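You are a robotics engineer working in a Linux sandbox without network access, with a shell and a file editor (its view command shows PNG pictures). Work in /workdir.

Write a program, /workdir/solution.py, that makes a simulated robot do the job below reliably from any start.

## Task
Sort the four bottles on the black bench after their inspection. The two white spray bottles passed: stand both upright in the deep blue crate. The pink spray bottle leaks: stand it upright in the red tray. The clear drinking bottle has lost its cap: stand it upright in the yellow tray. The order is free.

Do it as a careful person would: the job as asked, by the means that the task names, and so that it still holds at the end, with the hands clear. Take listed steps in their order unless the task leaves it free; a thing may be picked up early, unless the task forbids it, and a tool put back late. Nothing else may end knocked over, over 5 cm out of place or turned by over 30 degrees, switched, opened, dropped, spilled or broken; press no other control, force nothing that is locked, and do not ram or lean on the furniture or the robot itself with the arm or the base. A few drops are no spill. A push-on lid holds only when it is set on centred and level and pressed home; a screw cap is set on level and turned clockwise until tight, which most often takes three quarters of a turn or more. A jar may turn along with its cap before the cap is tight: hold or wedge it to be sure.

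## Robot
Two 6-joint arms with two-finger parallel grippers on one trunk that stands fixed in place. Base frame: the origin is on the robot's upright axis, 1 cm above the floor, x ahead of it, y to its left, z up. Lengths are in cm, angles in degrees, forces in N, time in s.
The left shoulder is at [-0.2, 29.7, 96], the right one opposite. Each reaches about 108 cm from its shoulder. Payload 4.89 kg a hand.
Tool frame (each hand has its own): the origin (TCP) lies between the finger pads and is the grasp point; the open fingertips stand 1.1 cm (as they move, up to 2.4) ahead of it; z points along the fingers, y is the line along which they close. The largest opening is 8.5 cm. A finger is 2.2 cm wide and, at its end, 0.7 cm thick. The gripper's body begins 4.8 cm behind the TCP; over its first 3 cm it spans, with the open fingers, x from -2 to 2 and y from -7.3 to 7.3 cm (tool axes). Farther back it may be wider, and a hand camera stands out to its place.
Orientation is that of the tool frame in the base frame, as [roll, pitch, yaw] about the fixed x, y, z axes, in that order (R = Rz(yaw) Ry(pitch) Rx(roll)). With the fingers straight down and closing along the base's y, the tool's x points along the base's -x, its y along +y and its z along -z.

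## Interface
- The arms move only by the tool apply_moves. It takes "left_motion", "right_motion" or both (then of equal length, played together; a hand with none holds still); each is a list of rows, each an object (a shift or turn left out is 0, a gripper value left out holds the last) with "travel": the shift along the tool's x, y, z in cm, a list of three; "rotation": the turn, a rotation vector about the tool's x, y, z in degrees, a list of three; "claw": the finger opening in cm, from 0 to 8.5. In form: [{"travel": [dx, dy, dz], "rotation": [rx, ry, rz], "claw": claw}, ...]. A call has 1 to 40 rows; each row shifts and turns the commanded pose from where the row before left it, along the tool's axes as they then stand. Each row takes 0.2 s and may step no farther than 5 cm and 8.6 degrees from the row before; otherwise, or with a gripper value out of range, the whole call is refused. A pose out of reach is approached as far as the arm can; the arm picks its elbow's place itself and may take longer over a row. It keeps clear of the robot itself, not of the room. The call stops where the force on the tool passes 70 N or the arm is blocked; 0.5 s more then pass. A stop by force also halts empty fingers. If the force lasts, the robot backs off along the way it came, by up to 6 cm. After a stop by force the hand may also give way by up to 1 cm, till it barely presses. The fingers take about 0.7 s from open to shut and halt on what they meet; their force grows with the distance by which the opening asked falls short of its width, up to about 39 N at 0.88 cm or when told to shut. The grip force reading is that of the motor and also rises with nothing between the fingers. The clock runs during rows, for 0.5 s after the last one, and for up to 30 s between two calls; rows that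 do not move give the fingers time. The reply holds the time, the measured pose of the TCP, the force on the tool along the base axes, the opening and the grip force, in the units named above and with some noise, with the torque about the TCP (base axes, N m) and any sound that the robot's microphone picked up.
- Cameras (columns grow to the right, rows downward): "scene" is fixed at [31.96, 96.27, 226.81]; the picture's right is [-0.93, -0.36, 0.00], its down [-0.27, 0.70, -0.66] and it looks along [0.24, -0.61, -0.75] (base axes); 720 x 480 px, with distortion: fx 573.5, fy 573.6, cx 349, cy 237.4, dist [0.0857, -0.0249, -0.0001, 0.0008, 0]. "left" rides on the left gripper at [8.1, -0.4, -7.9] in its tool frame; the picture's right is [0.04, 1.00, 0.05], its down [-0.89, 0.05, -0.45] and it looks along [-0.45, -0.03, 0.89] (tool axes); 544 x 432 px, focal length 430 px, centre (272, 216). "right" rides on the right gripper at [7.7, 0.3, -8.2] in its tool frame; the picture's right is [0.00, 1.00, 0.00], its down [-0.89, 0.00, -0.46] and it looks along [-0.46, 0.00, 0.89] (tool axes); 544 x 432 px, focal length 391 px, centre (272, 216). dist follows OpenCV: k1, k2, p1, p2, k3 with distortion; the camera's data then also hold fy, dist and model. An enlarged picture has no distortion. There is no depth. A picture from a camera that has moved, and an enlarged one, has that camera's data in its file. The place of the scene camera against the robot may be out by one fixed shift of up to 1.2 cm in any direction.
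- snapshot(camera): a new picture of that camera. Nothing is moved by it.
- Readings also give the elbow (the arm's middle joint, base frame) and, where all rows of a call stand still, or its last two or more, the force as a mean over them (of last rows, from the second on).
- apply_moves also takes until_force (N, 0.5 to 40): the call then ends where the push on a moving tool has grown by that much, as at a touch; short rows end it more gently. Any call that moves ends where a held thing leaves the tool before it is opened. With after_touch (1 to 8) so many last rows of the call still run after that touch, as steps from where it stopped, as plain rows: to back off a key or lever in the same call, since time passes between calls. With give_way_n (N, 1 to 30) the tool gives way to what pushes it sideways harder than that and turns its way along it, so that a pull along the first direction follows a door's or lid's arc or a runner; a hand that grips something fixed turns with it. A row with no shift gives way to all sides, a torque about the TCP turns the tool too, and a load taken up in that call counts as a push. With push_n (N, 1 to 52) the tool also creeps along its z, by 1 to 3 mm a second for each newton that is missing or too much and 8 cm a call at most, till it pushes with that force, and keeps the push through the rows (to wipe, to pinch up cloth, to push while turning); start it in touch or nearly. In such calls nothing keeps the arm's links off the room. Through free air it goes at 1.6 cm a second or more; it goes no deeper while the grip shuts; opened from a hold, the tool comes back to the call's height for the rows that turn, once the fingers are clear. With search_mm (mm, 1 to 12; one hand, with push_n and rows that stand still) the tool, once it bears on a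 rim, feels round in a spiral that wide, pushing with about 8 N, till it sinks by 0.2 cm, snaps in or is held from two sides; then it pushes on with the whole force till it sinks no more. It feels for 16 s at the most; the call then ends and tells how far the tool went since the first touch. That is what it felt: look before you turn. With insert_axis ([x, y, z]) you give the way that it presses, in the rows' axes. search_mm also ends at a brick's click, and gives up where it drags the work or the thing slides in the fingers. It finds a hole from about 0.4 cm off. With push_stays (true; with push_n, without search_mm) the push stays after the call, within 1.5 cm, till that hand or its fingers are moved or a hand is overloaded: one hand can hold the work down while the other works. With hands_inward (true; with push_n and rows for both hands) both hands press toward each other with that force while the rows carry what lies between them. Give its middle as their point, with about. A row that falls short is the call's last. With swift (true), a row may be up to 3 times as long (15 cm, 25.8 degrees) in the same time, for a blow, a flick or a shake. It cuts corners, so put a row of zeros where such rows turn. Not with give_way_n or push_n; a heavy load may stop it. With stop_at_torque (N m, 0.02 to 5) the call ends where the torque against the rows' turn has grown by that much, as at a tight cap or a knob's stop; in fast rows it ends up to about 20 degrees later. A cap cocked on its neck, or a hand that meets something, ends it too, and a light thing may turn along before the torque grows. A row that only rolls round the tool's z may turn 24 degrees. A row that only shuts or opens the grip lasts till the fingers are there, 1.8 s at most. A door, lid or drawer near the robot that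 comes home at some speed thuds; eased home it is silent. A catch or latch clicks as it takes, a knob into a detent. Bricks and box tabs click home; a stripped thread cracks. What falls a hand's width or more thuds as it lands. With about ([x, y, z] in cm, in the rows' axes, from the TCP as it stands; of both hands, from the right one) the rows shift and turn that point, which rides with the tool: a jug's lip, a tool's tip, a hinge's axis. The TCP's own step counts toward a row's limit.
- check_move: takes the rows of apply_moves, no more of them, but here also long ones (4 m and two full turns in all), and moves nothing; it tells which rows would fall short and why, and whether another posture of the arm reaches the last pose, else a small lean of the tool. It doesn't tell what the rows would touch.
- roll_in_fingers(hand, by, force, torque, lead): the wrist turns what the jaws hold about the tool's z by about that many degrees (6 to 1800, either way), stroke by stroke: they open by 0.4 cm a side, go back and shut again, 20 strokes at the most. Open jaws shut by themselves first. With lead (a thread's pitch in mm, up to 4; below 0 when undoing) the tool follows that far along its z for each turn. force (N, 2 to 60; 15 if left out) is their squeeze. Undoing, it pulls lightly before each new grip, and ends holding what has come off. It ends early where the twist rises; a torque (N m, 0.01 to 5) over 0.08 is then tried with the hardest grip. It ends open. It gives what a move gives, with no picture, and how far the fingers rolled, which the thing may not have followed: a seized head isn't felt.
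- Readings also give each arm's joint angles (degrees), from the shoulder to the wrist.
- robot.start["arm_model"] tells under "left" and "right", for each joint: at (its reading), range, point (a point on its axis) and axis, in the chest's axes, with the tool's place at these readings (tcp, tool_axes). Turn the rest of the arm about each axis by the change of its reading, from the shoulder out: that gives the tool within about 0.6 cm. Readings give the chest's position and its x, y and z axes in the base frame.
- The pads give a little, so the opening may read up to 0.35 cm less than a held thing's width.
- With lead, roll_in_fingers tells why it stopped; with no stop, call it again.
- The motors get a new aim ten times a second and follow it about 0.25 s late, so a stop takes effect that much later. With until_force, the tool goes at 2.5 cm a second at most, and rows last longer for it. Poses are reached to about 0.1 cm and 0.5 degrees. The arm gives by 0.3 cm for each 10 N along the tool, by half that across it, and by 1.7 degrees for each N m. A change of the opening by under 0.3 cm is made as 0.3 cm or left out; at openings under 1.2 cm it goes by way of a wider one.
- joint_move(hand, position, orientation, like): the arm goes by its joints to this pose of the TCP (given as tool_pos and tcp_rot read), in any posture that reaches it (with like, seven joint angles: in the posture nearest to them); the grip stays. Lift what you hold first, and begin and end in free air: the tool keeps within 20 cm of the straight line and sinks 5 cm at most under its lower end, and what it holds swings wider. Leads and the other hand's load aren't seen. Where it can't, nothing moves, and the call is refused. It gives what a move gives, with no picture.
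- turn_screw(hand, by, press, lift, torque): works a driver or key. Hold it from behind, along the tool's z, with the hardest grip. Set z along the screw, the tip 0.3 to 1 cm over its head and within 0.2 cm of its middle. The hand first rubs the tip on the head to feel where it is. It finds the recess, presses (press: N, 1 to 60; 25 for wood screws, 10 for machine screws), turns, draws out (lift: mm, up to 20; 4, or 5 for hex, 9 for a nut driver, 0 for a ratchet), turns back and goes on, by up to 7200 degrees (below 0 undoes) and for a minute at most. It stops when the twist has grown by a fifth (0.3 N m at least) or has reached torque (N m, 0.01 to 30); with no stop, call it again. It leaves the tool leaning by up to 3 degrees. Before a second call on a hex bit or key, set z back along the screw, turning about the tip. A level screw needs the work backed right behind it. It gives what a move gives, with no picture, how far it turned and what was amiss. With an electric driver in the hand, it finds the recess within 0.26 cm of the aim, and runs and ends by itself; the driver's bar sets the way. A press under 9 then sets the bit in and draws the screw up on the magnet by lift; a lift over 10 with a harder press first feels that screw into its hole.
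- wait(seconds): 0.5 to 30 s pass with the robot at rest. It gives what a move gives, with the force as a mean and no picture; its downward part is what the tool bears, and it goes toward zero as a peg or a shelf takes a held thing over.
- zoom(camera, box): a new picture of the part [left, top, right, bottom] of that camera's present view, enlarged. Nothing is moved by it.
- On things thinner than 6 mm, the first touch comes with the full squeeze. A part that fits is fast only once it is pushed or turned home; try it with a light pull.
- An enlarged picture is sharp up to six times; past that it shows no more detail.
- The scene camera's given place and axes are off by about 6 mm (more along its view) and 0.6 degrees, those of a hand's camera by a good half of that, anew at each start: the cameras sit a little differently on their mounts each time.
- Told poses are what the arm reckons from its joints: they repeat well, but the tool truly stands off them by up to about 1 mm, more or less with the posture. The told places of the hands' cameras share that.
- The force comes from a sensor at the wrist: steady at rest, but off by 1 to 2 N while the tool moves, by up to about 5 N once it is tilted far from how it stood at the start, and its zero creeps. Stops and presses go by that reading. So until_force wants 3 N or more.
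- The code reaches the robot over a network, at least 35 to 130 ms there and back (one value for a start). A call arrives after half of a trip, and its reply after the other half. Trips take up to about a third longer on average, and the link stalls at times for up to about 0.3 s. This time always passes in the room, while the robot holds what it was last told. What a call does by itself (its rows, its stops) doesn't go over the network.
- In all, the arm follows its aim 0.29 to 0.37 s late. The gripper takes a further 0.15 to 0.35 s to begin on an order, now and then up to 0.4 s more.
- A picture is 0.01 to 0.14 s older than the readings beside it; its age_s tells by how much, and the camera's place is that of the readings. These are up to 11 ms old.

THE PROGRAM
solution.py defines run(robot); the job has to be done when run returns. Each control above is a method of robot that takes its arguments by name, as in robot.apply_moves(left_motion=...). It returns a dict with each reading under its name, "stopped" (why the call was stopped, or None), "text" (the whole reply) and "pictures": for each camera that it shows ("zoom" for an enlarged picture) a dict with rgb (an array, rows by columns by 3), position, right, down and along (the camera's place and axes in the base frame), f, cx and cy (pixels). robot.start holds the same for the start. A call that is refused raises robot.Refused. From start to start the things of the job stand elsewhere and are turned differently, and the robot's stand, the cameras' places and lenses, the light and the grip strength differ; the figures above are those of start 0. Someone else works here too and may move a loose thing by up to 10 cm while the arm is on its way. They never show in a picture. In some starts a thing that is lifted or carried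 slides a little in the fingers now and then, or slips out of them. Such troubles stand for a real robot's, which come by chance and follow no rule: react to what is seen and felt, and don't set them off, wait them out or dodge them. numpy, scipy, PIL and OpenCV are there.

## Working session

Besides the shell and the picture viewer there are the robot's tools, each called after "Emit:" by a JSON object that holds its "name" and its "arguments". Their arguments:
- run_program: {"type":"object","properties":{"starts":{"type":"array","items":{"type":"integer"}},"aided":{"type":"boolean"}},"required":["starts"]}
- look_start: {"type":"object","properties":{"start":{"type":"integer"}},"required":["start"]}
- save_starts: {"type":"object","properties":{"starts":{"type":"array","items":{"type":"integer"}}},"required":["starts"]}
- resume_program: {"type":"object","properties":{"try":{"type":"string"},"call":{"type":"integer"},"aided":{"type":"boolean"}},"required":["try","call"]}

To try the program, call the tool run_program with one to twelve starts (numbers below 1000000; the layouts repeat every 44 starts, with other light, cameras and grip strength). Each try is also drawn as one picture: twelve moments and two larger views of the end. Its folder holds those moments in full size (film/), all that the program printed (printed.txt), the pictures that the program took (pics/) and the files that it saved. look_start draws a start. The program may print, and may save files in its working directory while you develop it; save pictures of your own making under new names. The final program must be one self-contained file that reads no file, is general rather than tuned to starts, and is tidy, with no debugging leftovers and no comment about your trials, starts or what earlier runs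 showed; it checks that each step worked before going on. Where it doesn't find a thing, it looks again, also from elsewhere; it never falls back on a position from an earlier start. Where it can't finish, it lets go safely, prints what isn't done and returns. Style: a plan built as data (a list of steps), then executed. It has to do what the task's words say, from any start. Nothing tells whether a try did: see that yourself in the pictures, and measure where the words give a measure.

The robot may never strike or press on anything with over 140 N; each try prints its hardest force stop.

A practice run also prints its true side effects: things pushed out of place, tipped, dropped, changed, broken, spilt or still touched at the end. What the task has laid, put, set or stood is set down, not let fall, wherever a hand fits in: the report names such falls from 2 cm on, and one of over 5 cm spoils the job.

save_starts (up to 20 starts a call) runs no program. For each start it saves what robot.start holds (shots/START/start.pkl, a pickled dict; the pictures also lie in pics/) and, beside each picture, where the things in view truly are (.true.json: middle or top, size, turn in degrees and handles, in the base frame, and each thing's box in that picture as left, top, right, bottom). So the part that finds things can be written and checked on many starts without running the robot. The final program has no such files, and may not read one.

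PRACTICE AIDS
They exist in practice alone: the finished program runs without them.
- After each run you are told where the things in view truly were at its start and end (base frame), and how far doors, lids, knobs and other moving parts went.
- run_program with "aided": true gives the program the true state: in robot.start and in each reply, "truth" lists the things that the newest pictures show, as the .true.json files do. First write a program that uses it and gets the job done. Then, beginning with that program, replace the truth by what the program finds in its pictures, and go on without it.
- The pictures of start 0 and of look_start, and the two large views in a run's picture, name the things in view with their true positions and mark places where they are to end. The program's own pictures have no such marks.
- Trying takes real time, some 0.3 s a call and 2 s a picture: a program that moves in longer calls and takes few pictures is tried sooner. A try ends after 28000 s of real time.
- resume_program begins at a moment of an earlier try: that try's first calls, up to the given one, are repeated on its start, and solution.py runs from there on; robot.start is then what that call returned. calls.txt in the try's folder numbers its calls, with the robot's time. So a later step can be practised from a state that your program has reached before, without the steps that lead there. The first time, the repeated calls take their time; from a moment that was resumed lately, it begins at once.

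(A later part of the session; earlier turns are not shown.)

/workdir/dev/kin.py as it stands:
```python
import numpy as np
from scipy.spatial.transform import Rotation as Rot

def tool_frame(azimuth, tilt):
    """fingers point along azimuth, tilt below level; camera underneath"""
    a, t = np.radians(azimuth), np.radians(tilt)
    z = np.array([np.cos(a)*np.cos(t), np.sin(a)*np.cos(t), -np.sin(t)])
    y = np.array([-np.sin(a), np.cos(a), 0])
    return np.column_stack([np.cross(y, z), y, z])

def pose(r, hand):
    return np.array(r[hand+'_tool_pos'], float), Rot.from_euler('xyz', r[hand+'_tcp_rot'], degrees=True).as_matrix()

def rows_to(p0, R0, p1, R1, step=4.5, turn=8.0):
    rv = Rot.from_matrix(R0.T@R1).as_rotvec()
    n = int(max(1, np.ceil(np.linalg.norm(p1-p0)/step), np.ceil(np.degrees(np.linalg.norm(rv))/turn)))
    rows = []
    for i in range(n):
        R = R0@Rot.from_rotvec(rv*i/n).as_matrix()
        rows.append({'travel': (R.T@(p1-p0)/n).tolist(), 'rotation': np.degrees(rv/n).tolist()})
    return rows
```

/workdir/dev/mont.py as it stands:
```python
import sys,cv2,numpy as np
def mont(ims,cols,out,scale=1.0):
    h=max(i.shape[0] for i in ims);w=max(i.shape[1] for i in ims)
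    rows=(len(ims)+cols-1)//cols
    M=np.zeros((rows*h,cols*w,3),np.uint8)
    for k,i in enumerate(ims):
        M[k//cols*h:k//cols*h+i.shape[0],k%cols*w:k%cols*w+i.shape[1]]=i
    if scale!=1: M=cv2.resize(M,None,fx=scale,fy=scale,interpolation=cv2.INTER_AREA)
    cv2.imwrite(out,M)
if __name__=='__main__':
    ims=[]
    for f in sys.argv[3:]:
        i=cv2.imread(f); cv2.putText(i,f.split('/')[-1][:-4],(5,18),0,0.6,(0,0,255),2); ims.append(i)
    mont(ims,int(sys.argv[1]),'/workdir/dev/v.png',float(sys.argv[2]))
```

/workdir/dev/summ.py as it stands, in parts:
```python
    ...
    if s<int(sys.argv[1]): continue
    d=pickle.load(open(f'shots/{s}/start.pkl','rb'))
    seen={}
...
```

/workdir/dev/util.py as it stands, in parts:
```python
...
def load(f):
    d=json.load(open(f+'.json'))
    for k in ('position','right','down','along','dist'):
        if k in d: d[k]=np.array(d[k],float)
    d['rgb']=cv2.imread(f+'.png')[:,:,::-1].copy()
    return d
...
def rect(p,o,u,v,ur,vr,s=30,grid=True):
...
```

View /workdir/dev/v.png

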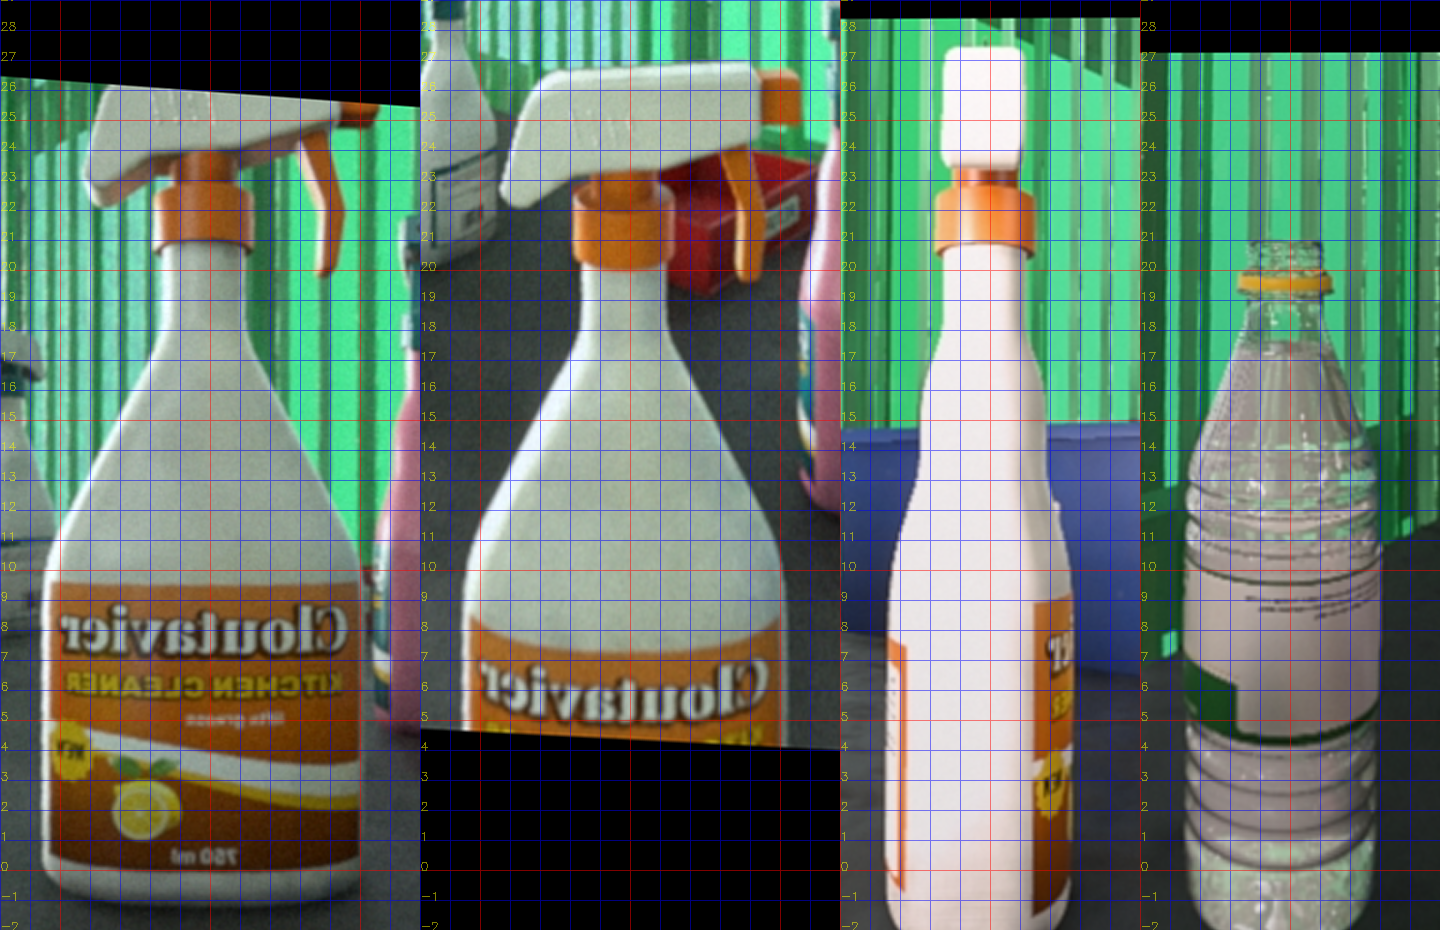

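```bash
cd /workdir; cat dev/kin.py > solution.py; cat >> solution.py <<'E'
import time, os, pickle
def run(robot):
    r = robot.start
    def show(hand,tag):
        print(tag, r['clock'], r['stopped'], r[hand+'_tool_pos'], 'F',r[hand+'_wrist_force'],'T', r[hand+'_torque'],'gap', r[hand+'_finger_gap'], r[hand+'_grip_force'], [k for k in r if k not in robot.start and 'allow' not in k])
    def go(hand, p, R, **kw):
        nonlocal r
        rows = rows_to(*pose(r, hand), np.array(p, float), R)
        r = robot.apply_moves(**{hand+'_motion': rows}, **kw); show(hand,'go')
    def claw(hand,c):
        nonlocal r
        r = robot.apply_moves(**{hand+'_motion': [{'claw':c},{},{}]}); show(hand,'claw')
    def truth(name):
        s=robot.snapshot(camera='scene')
        print([(t['centre'],t['yaw'],t['tilt']) for t in s['truth'] if t['name']==name])
    R=tool_frame(44,45); z=R[:,2]; P=np.array([53.7,-0.8,122.0])-0.6*z
    go('right', P-12*z, R)
    robot.snapshot(camera='right')
    c=robot.check_move(right_motion=[{'travel':[0,0,20]},{'travel':[0,0,100]}]); print({k:v for k,v in c.items() if k!='truth'})
    go('left', [22,22,135], tool_frame(-55, 27))
    robot.snapshot(camera='left')
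    go('right', P, R)
    robot.snapshot(camera='right')
    go('left', [30,20,127], tool_frame(-50, 27))
    claw('right',0)
    robot.snapshot(camera='left');robot.snapshot(camera='right')
    go('right', P+[0,0,5], R); truth('spray bottle')
    r=robot.wait(seconds=0.5);show('right','wait')
    go('right', P+[0,-10,5], tool_frame(0,45)); truth('spray bottle')
    robot.snapshot(camera='left')
    go('right', P+[0,-10,-2], tool_frame(0,45), until_force=5); print(r['text']); truth('spray bottle')
    claw('right',8.5); truth('spray bottle')
    go('right', P+[-8,-10,20], tool_frame(0,45))
    R=tool_frame(55,40); z=R[:,2]; P=np.array([90.8,-7.5,117.0])-0.6*z
    go('right', P-12*z+[0,0,15], R)
    go('right', P-12*z, R)
    robot.snapshot(camera='right')
    go('right', P, R)
    claw('right',0)
    robot.snapshot(camera='right')
    go('right', P+[0,0,5], R); truth('water bottle')
    r=robot.wait(seconds=0.5);show('right','wait')
    go('right', P+[-5,-10,5], R); truth('water bottle')
    go('right', P+[-5,-10,-2], R, until_force=5); truth('water bottle')
    claw('right',8.5); truth('water bottle')
    go('right', P+[-5,-10,0]-12*z, R); truth('water bottle')
E
```

```text
(no output)
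```

Emit:
{"name": "run_program", "arguments": {"starts": [0], "aided": true}}

```text
start 0: the program ran to its end; ended at 33 s after 39 calls; force stops 0; side effects: none; picture: runs/004_start0/film.png
truly, at the start (base frame, cm): spray bottle middle [77.3, -6.4, 110.5], turned -26.0 degrees; parts tray middle [95.3, -33.6, 99.8], turned 173.0 degrees; spray bottle middle [53.9, -0.6, 110.5], turned -136.0 degrees; grey tote middle [81.3, 38.1, 105.5], turned -11.0 degrees; spray bottle middle [76.2, -47.8, 110.5], turned -17.0 degrees; water bottle middle [90.8, -7.5, 107.7], turned 56.0 degrees; parts tray middle [50.9, 31.6, 99.8], turned 90.0 degrees; second spray bottle trigger middle [56.5, 2.0, 119.5], turned to -0.0 degrees (shut 0.0, open 20.0); spray bottle trigger middle [74.0, -4.8, 119.5], turned to -0.0 degrees (shut 0.0, open 20.0)
truly, at the end (base frame, cm): spray bottle middle [77.3, -6.4, 110.5], turned -26.0 degrees; parts tray middle [95.3, -33.6, 99.8], turned 173.0 degrees; spray bottle middle [54.1, -11.1, 110.5], turned -180.0 degrees; grey tote middle [81.3, 38.1, 105.5], turned -11.0 degrees; spray bottle middle [76.2, -47.8, 110.5], turned -17.0 degrees; water bottle middle [90.8, -7.5, 107.7], turned 56.0 degrees; parts tray middle [50.9, 31.6, 99.8], turned 90.0 degrees; second spray bottle trigger middle [57.8, -11.1, 119.5], turned to -0.0 degrees (shut 0.0, open 20.0); spray bottle trigger middle [74.0, -4.8, 119.5], turned to -0.0 degrees (shut 0.0, open 20.0)
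truly, parts that move: second spray bottle trigger turns from 0 (shut) to 20 (open) degrees: -0 at the start, -0 to -0 on the way, -0 at the end; spray bottle trigger turns from 0 (shut) to 20 (open) degrees: -0 at the start, -0 to -0 on the way, -0 at the end; third spray bottle trigger turns from 0 (shut) to 20 (open) degrees: -0 at the start, -0 to -0 on the way, -0 at the end
0)]
go 21.7 None [45.48, -11.04, 142.48] F [1.9, 0.0, -0.7] T [0.06, 0.07, -0.01] gap 8.53 0.0 []
go 22.8 stopped in row 3 (left hand): the arm was blocked (arm near the robot's body); the commanded pose is now the measured one [48.82, -11.41, 142.44] F [1.6, 0.1, -0.6] T [0.04, 0.06, -0.01] gap 8.53 0.0 ['stops so far', 'stopped in row 3 (left hand)']
go 23.4 stopped in row 1 (left hand): the arm was blocked (arm near the robot's body); the commanded pose is now the measured one [48.87, -11.37, 142.25] F [2.1, 0.3, -0.3] T [0.01, 0.15, -0.02] gap 8.53 0.0 ['stops so far', 'stopped in row 1 (left hand)']
go 24.1 stopped in row 1 (left hand): the arm was blocked (arm near the robot's body); the commanded pose is now the measured one [48.92, -11.37, 142.23] F [2.2, 0.5, -0.9] T [0.0, 0.09, -0.03] gap 8.53 0.0 ['stops so far', 'stopped in row 1 (left hand)']
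claw 26.5 None [48.91, -11.36, 142.23] F [2.3, 0.5, -0.6] T [0.01, 0.13, -0.02] gap 0.0 27.0 ['left_mean force', 'right_mean force', 'stops so far']
go 27.1 stopped in row 1 (left hand): the arm was blocked (arm near the robot's body); the commanded pose is now the measured one [48.91, -11.36, 142.23] F [2.6, 0.3, -0.6] T [0.03, 0.16, 0.0] gap 0.0 27.4 ['stops so far', 'stopped in row 1 (left hand)']
[([90.8, -7.5, 107.7], 56.0, 0)]
wait 28.2 None [48.91, -11.36, 142.23] F [2.3, 0.3, -0.5] T [0.02, 0.13, -0.01] gap 0.0 27.4 ['left_mean force', 'right_mean force', 'stops so far']
go 28.8 stopped in row 1 (left hand): the arm was blocked (arm near the robot's body); the commanded pose is now the measured one [48.91, -11.36, 142.23] F [2.3, 0.4, -0.7] T [0.02, 0.12, -0.01] gap 0.0 27.6 ['stops so far', 'stopped in row 1 (left hand)']
[([90.8, -7.5, 107.7], 56.0, 0)]
go 29.5 stopped in row 1 (left hand): the arm was blocked (arm near the robot's body); the commanded pose is now the measured one [48.91, -11.37, 142.23] F [2.4, 0.2, -0.8] T [0.04, 0.11, 0.0] gap 0.0 28.0 ['stops so far', 'stopped in row 1 (left hand)']
[([90.8, -7.5, 107.7], 56.0, 0)]
claw 31.9 None [48.91, -11.36, 142.23] F [2.4, 0.3, -0.8] T [0.03, 0.11, 0.0] gap 8.53 0.0 ['left_mean force', 'right_mean force', 'stops so far']
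[([90.8, -7.5, 107.7], 56.0, 0)]
go 32.6 stopped in row 1 (left hand): the arm was blocked (arm near the robot's body); the commanded pose is now the measured one [48.91, -11.37, 142.23] F [2.1, 0.2, -0.9] T [0.04, 0.07, 0.0] gap 8.53 0.1 ['stops so far', 'stopped in row 1 (left hand)']
[([90.8, -7.5, 107.7], 56.0, 0)]
```

```bash
cd /workdir; head -52 runs/004_start0/printed.txt | grep -v '^left_\|^chest' | cut -c1-700;  python3 dev/mont.py 3 1 $(ls runs/004_start0/pics/*{left,right}.png | grep -v 000_ | head -6)
```

```text
go 2.4 None [47.31, -6.97, 130.99] F [0.9, 0.8, 0.5] T [-0.08, 0.12, 0.04] gap 8.53 0.1 []
{'stopped': None, 'text': 'right hand would fall short: row 2 (row 2: joint 3 at its end (1 is at the shoulder); short by 45.7 cm and 0.0 degrees; no clear posture reaches the last pose from here)', 'right hand would fall short': 'row 2 (row 2: joint 3 at its end (1 is at the shoulder); short by 45.7 cm and 0.0 degrees; no clear posture reaches the last pose from here)', 'pictures': {}}
go 5.0 None [26.49, 18.76, 136.07] F [-1.5, 1.7, -0.1] T [-0.2, -0.15, -0.02] gap 8.53 0.0 ['left hand out of reach, approached as far as the arm can']
go 6.4 None [53.4, -1.14, 122.44] F [2.1, 0.6, 0.3] T [-0.04, 0.23, 0.15] gap 8.53 0.1 []
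go 7.6 None [26.83, 18.87, 135.19] F [-1.5, 1.4, 0.1] T [-0.16, -0.15, 0.0] gap 8.53 0.1 ['left hand out of reach, approached as far as the arm can']
claw 9.9 None [53.39, -1.11, 122.42] F [2.9, 1.7, 0.2] T [0.04, -0.02, 0.09] gap 2.39 38.7 ['left_mean force', 'right_mean force']
go 11.2 None [53.41, -1.05, 127.36] F [1.6, 1.1, -7.9] T [-0.09, 0.2, 0.06] gap 2.39 38.5 []
[([77.3, -6.4, 110.5], -26.0, 0), ([53.9, -0.6, 115.5], -135.0, 0), ([76.2, -47.8, 110.5], -17.0, 0)]
wait 12.3 None [53.4, -1.05, 127.4] F [2.0, 0.9, -8.2] T [-0.04, 0.21, 0.11] gap 2.39 38.8 ['left_mean force', 'right_mean force']
go 14.3 None [53.38, -11.17, 127.4] F [2.5, 1.1, -8.8] T [-0.07, 0.2, -0.12] gap 2.39 38.5 []
[([77.3, -6.4, 110.5], -26.0, 0), ([54.1, -11.2, 115.5], -180.0, 0), ([76.2, -47.8, 110.5], -17.0, 0)]
go 17.5 stopped in row 2 (right hand): the force on the tool changed by as much as was asked; the commanded pose now lies on the row's line, as far along as the tool got [53.39, -11.13, 122.43] F [2.9, 0.6, -6.7] T [0.05, 0.16, -0.05] gap 2.39 39.4 ['stopped in row 2 (right hand)']
clock: 17.5
right_tool_pos: [53.39, -11.13, 122.43]
right_tcp_rot: [179.6, 45.2, 179.6]
right_wrist_force: [2.9, 0.6, -6.7]
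right_torque: [0.05, 0.16, -0.05]
right_finger_gap: 2.39
right_grip_force: 39.4
right_joint angles: [27.5, -7.1, 0.0, 104.9, 139.6, 109.0, 20.4]
right_elbow: [1.0, -43.79, 138.2]
right joints allow a turn about the tool's z of: [150.0, -190.0]
stopped in row 2 (right hand): the force on the tool changed by as much as was asked; the commanded pose now lies on the row's line, as far along as the tool got
[([77.3, -6.4, 110.5], -26.0, 0), ([54.1, -11.1, 110.5], -180.0, 0), ([76.2, -47.8, 110.5], -17.0, 0)]
claw 19.9 None [53.41, -11.13, 122.39] F [2.5, 0.6, -0.6] T [-0.01, 0.13, -0.06] gap 8.53 0.1 ['left_mean force', 'right_mean force']
[([77.3, -6.4, 110.5], -26.0, 0), ([54.1, -11.1, 110.5], -180.0, 0), ([76.2, -47.8, 110.5], -17.0, 0)]
go 21.7 None [45.48, -11.04, 142.48] F [1.9, 0.0, -0.7] T [0.06, 0.07, -0.01] gap 8.53 0.0 []
go 22.8 stopped in row 3 (left hand): the arm was blocked (arm near the robot's body); the commanded pose is now the measured one [48.82, -11.41, 142.44] F [1.6, 0.1, -0.6] T [0.04, 0.06, -0.01] gap 8.53 0.0 ['stops so far', 'stopped in row 3 (left hand)']
go 23.4 stopped in row 1 (left hand): the arm was blocked (arm near the robot's body); the commanded pose is now the measured one [48.87, -11.37, 142.25] F [2.1, 0.3, -0.3] T [0.01, 0.15, -0.02] gap 8.53 0.0 ['stops so far', 'stopped in row 1 (left hand)']
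go 24.1 stopped in row 1 (left hand): the arm was blocked (arm near the robot's body); the commanded pose is now the measured one [48.92, -11.37, 142.23] F [2.2, 0.5, -0.9] T [0.0, 0.09, -0.03] gap 8.53 0.0 ['stops so far', 'stopped in row 1 (left hand)']
claw 26.5 None [48.91, -11.36, 142.23] F [2.3, 0.5, -0.6] T [0.01, 0.13, -0.02] gap 0.0 27.0 ['left_mean force', 'right_mean force', 'stops so far']
go 27.1 stopped in row 1 (left hand): the arm was blocked (arm near the robot's body); the commanded pose is now the measured one [48.91, -11.36, 142.23] F [2.6, 0.3, -0.6] T [0.03, 0.16, 0.0] gap 0.0 27.4 ['stops so far', 'stopped in row 1 (left hand)']
[([90.8, -7.5, 107.7], 56.0, 0)]
wait 28.2 None [48.91, -11.36, 142.23] F [2.3, 0.3, -0.5] T [0.02, 0.13, -0.01] gap 0.0 27.4 ['left_mean force', 'right_mean force', 'stops so far']
go 28.8 stopped in row 1 (left hand): the arm was blocked (arm near the robot's body); the commanded pose is now the measured one [48.91, -11.36, 142.23] F [2.3, 0.4, -0.7] T [0.02, 0.12, -0.01] gap 0.0 27.6 ['stops so far', 'stopped in row 1 (left hand)']
[([90.8, -7.5, 107.7], 56.0, 0)]
go 29.5 stopped in row 1 (left hand): the arm was blocked (arm near the robot's body); the commanded pose is now the measured one [48.91, -11.37, 142.23] F [2.4, 0.2, -0.8] T [0.04, 0.11, 0.0] gap 0.0 28.0 ['stops so far', 'stopped in row 1 (left hand)']
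[([90.8, -7.5, 107.7], 56.0, 0)]
claw 31.9 None [48.91, -11.36, 142.23] F [2.4, 0.3, -0.8] T [0.03, 0.11, 0.0] gap 8.53 0.0 ['left_mean force', 'right_mean force', 'stops so far']
[([90.8, -7.5, 107.7], 56.0, 0)]
go 32.6 stopped in row 1 (left hand): the arm was blocked (arm near the robot's body); the commanded pose is now the measured one [48.91, -11.37, 142.23] F [2.1, 0.2, -0.9] T [0.04, 0.07, 0.0] gap 8.53 0.1 ['stops so far', 'stopped in row 1 (left hand)']
[([90.8, -7.5, 107.7], 56.0, 0)]
```

View /workdir/dev/v.png

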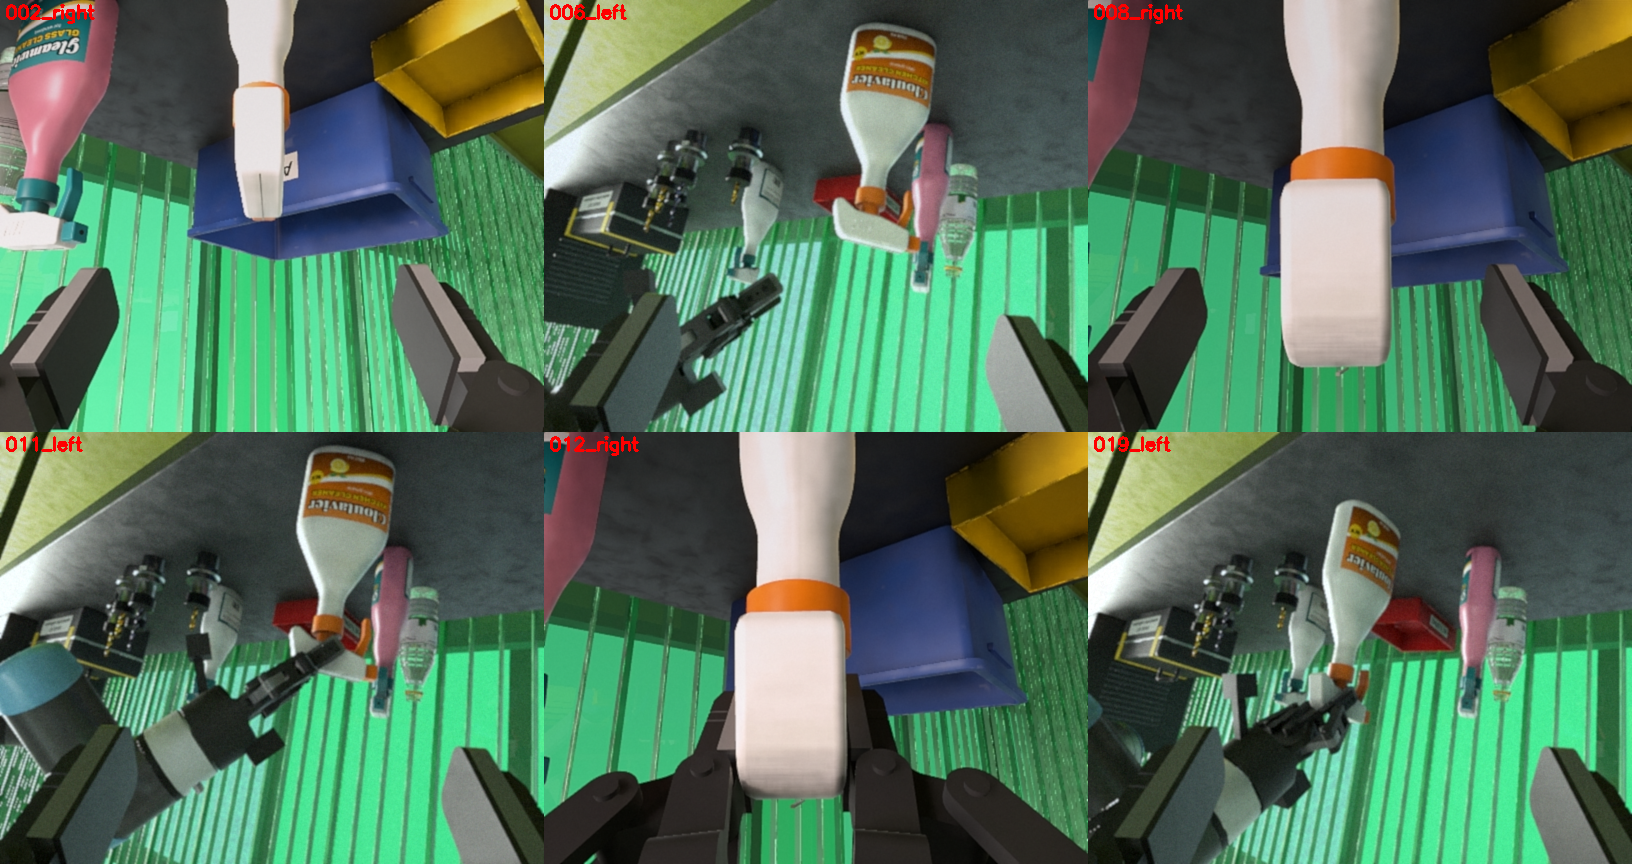

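View /workdir/runs/004_start0/film.png

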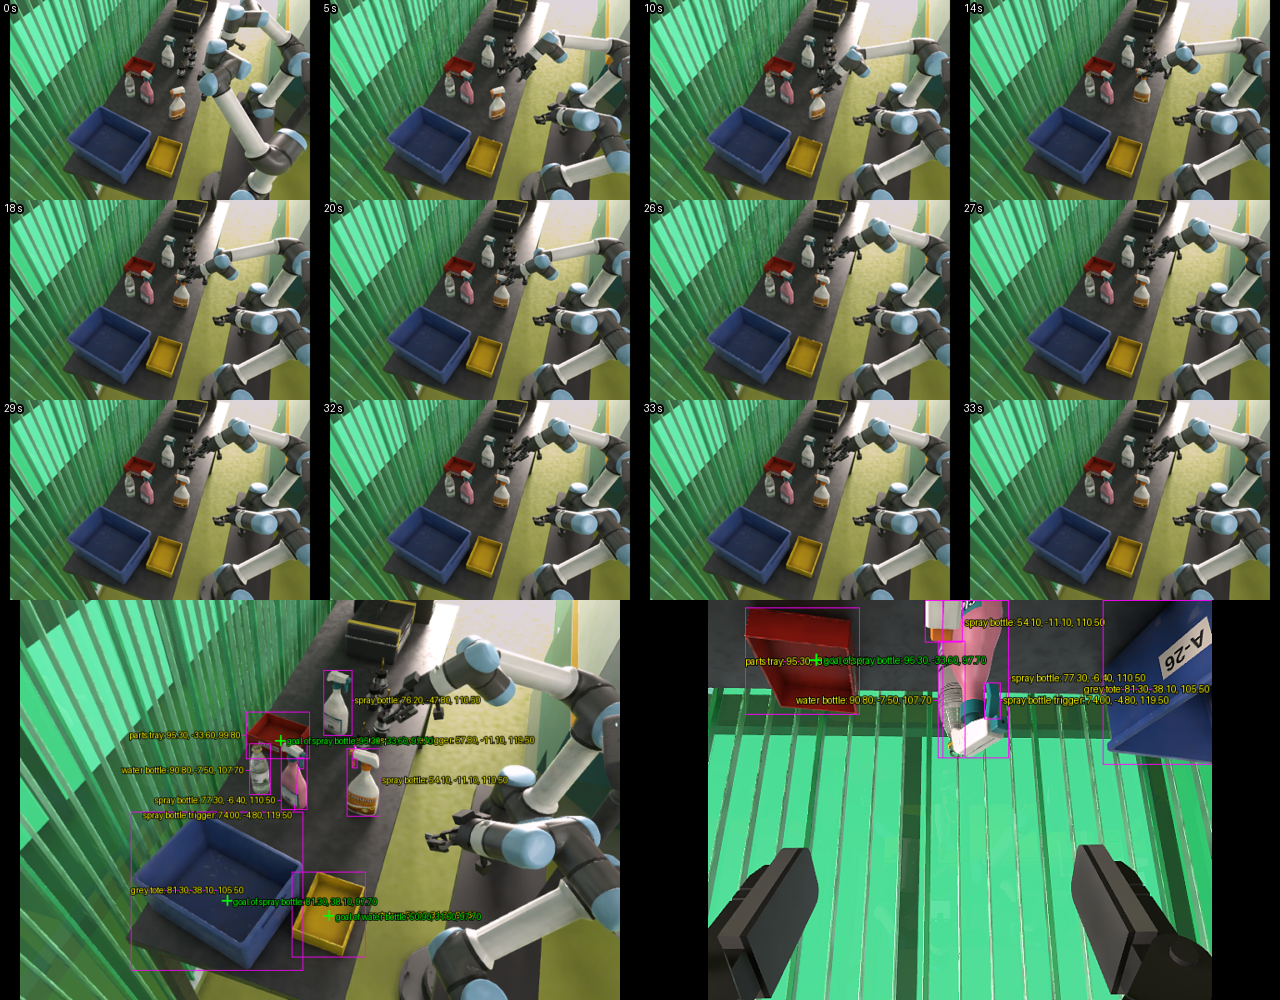

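```bash
cd /workdir; python3 - <<'E'
import sys,pickle;sys.path.insert(0,'/workdir/dev')
from util import *
ims=[]
for s in [7,13,10,14,15,18]:
    p=pickle.load(open(f'shots/{s}/start.pkl','rb'))['pictures']['scene']
    im=rect(p,[0,0,-1],[0,-1,0],[1,0,0],(-120,200),(-160,120),s=1.6,grid=False)
    def px(x,y): return (int((-y+120)*1.6),int((120-x)*1.6))
    for b in (42,-42): cv2.circle(im,px(6,b),int(42*1.6),(0,0,255),1);cv2.circle(im,px(6,b),4,(0,0,255),-1)
    cv2.putText(im,str(s),(5,25),0,1,(0,0,255),2)
    ims.append(im)
mont(ims,3,'dev/v.png')
E
```

```text
(no output)
```

View /workdir/dev/v.png

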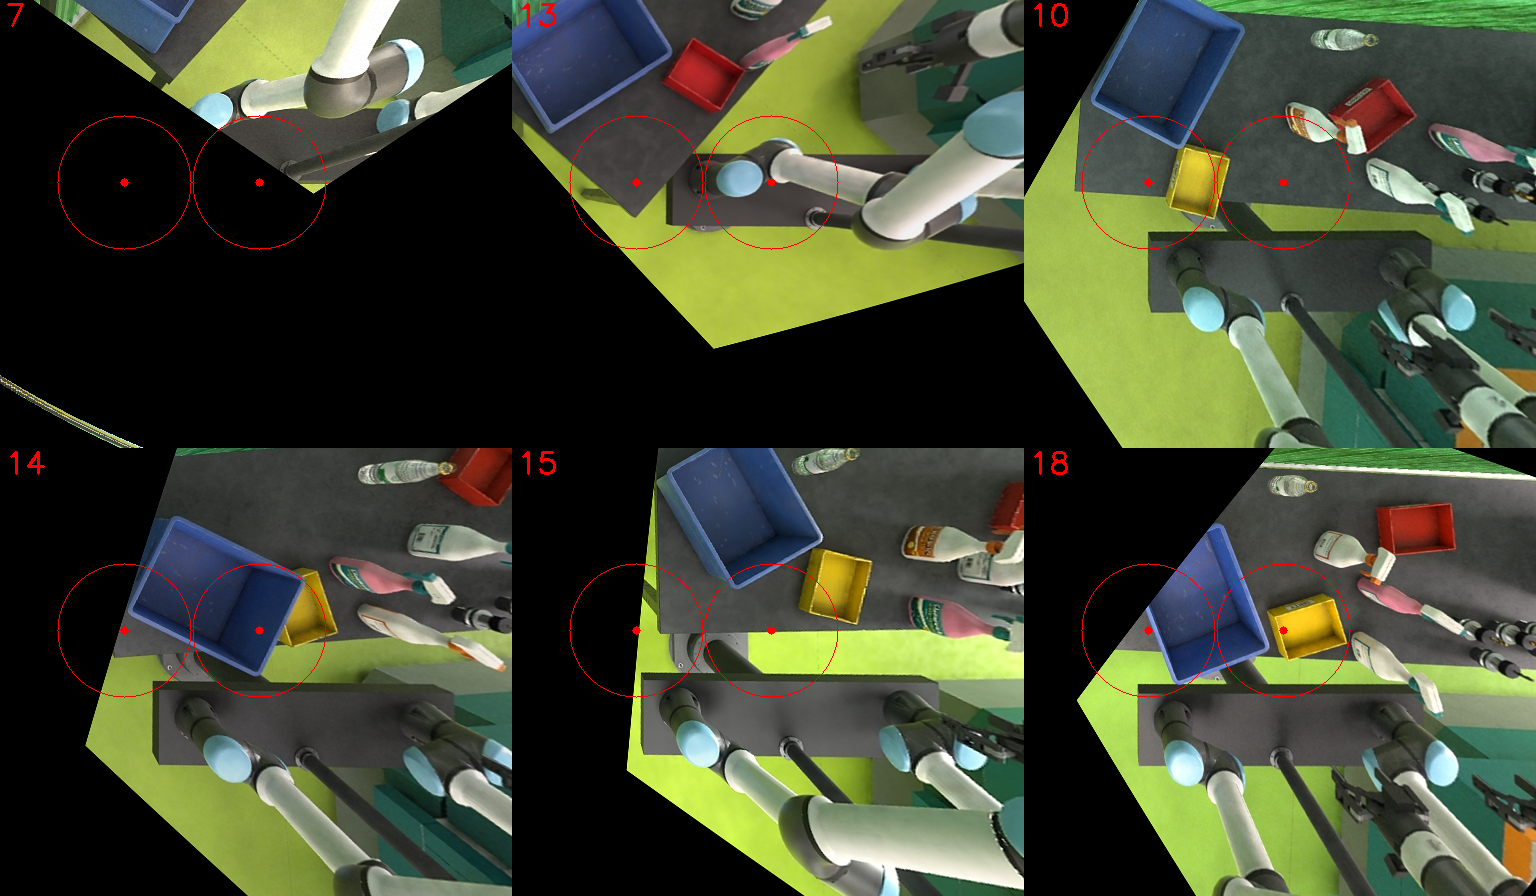

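```bash
cd /workdir; python3 - <<'E'
import sys,pickle;sys.path.insert(0,'/workdir/dev')
from util import *
def ray(p,u,v):
    K=np.array([[p['f'],0,p['cx']],[0,p['fy'],p['cy']],[0,0,1]])
    x,y=cv2.undistortPoints(np.array([[[u,v]]],float),K,p['dist'])[0,0]
    d=x*p['right']+y*p['down']+p['along'];return p['position'],d/np.linalg.norm(d)
def tri(obs):
    A=np.zeros((3,3));b=np.zeros(3)
    for s,u,v in obs:
        p=pickle.load(open(f'shots/{s}/start.pkl','rb'))['pictures']['scene']
        o,d=ray(p,u,v);M=np.eye(3)-np.outer(d,d);A+=M;b+=M@o
    return np.linalg.solve(A,b).round(1)
print('mast foot',tri([(1,562,264),(14,537,232),(15,579,289),(16,523,228),(10,484,168)]))
print('head',tri([(1,682,75),(15,683,100),(16,620,75)]))
# bench corners
for s,u,v,z in [(1,447,446,98.7),(1,167,444,98.7),(1,412,5,98.7),(1,260,5,98.7),(13,486,428,97.1),(13,233,463,97.1),(13,249,5,97.1),(7,424-20,458,98.4),(7,105,423,98.4),(7,450,45,98.4)]:
    p=pickle.load(open(f'shots/{s}/start.pkl','rb'))['pictures']['scene'];o,d=ray(p,u,v);print(s,(o+d*(z-o[2])/d[2]).round(1))
import os
print({pickle.load(open(f'shots/{s}/start.pkl','rb'))['pictures'][c].get('model',c) for s in os.listdir('shots') for c in ('scene','left','right')})
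for s in sorted(map(int,os.listdir('shots')))[:12]:
    d=pickle.load(open(f'shots/{s}/start.pkl','rb'))
    from scipy.spatial.transform import Rotation as Rot
    out=[]
    for h in ('left','right'):
        R=Rot.from_euler('xyz',d[h+'_tcp_rot'],degrees=True).as_matrix();p=d['pictures'][h]
        out+=[(R.T@(p['position']-d[h+'_tool_pos'])).round(1),(R.T@p['along']).round(2),p.get('dist'),p['rgb'].shape[:2]]
    print(s,*out,d['pictures']['scene'].get('dist'))
E
```

```text
mast foot [-5.   4.5 86. ]
head [  4.6  10.1 160.8]
1 [39.1 60.3 98.7]
1 [102.   58.9  98.7]
1 [  34.5 -108.2   98.7]
1 [  97.  -108.5   98.7]
13 [-7.1 75.7 97.1]
13 [ 35.  123.1  97.1]
13 [200.8 -22.3  97.1]
7 [17.8 54.5 98.4]
7 [ 60.4 100.4  98.4]
7 [176.6 -89.5  98.4]
{'radial', 'left', 'right'}
0 [ 8.1 -0.5 -7.8] [-0.45 -0.03  0.89] None (432, 544) [ 7.7  0.4 -8.2] [-0.46 -0.    0.89] None (432, 544) [ 0.0857 -0.0249 -0.0001  0.0008  0.    ]
1 [ 8.1 -0.2 -8.3] [-0.46 -0.07  0.89] None (432, 544) [ 7.6  0.4 -7.9] [-0.5  -0.04  0.86] None (432, 544) [ 0.1    -0.0394 -0.0007  0.      0.    ]
2 [ 8.4  0.1 -8.4] [-0.39 -0.01  0.92] None (432, 544) [ 8.2 -0.3 -8.2] [-0.46 -0.01  0.89] None (432, 544) [ 0.1    -0.0272  0.001  -0.0007  0.    ]
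3 [ 8.2 -0.  -8.3] [-0.45  0.07  0.89] None (432, 544) [ 8.1 -0.1 -8.6] [-0.43 -0.05  0.9 ] None (432, 544) [ 0.0908 -0.0179  0.0007  0.0005  0.    ]
4 [ 7.8 -0.5 -8.4] [-0.46  0.06  0.88] None (432, 544) [ 7.6  0.1 -8.3] [-0.46  0.04  0.88] None (432, 544) [ 0.074  -0.0326  0.0005  0.0009  0.    ]
5 [ 8.2  0.4 -8.2] [-0.44  0.07  0.9 ] None (432, 544) [ 7.7 -0.1 -8. ] [-0.44 -0.03  0.9 ] None (432, 544) [ 0.0602 -0.0217  0.0003  0.001   0.    ]
6 [ 8.6  0.2 -8.4] [-0.36  0.05  0.93] None (432, 544) [ 7.8 -0.2 -8. ] [-0.43  0.    0.9 ] None (432, 544) [ 0.1    -0.0232 -0.0002  0.0008  0.    ]
7 [ 8.4  0.4 -8.2] [-0.43 -0.07  0.9 ] None (432, 544) [ 7.8 -0.2 -8.6] [-0.36 -0.04  0.93] None (432, 544) [ 0.0664 -0.0301 -0.0013 -0.0002  0.    ]
8 [ 8.  -0.4 -8.4] [-0.38  0.    0.92] None (432, 544) [ 8.2 -0.5 -8.5] [-0.44 -0.03  0.9 ] None (432, 544) [ 0.0813 -0.0251 -0.0012  0.001   0.    ]
9 [ 8.4  0.1 -8.4] [-0.42  0.02  0.91] None (432, 544) [ 8.1  0.7 -8.4] [-0.49  0.07  0.87] None (432, 544) [ 0.1    -0.0293  0.0009  0.0012  0.    ]
10 [ 8.3  0.3 -8.5] [-0.36 -0.01  0.93] None (432, 544) [ 7.6  0.  -8.2] [-0.36  0.02  0.93] None (432, 544) [ 0.0933 -0.0369  0.0012  0.0011  0.    ]
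11 [ 8.5  0.3 -8.3] [-0.42  0.02  0.91] None (432, 544) [ 7.7 -0.4 -8.3] [-0.39  0.05  0.92] None (432, 544) [ 0.1    -0.0155  0.0004 -0.      0.    ]
```

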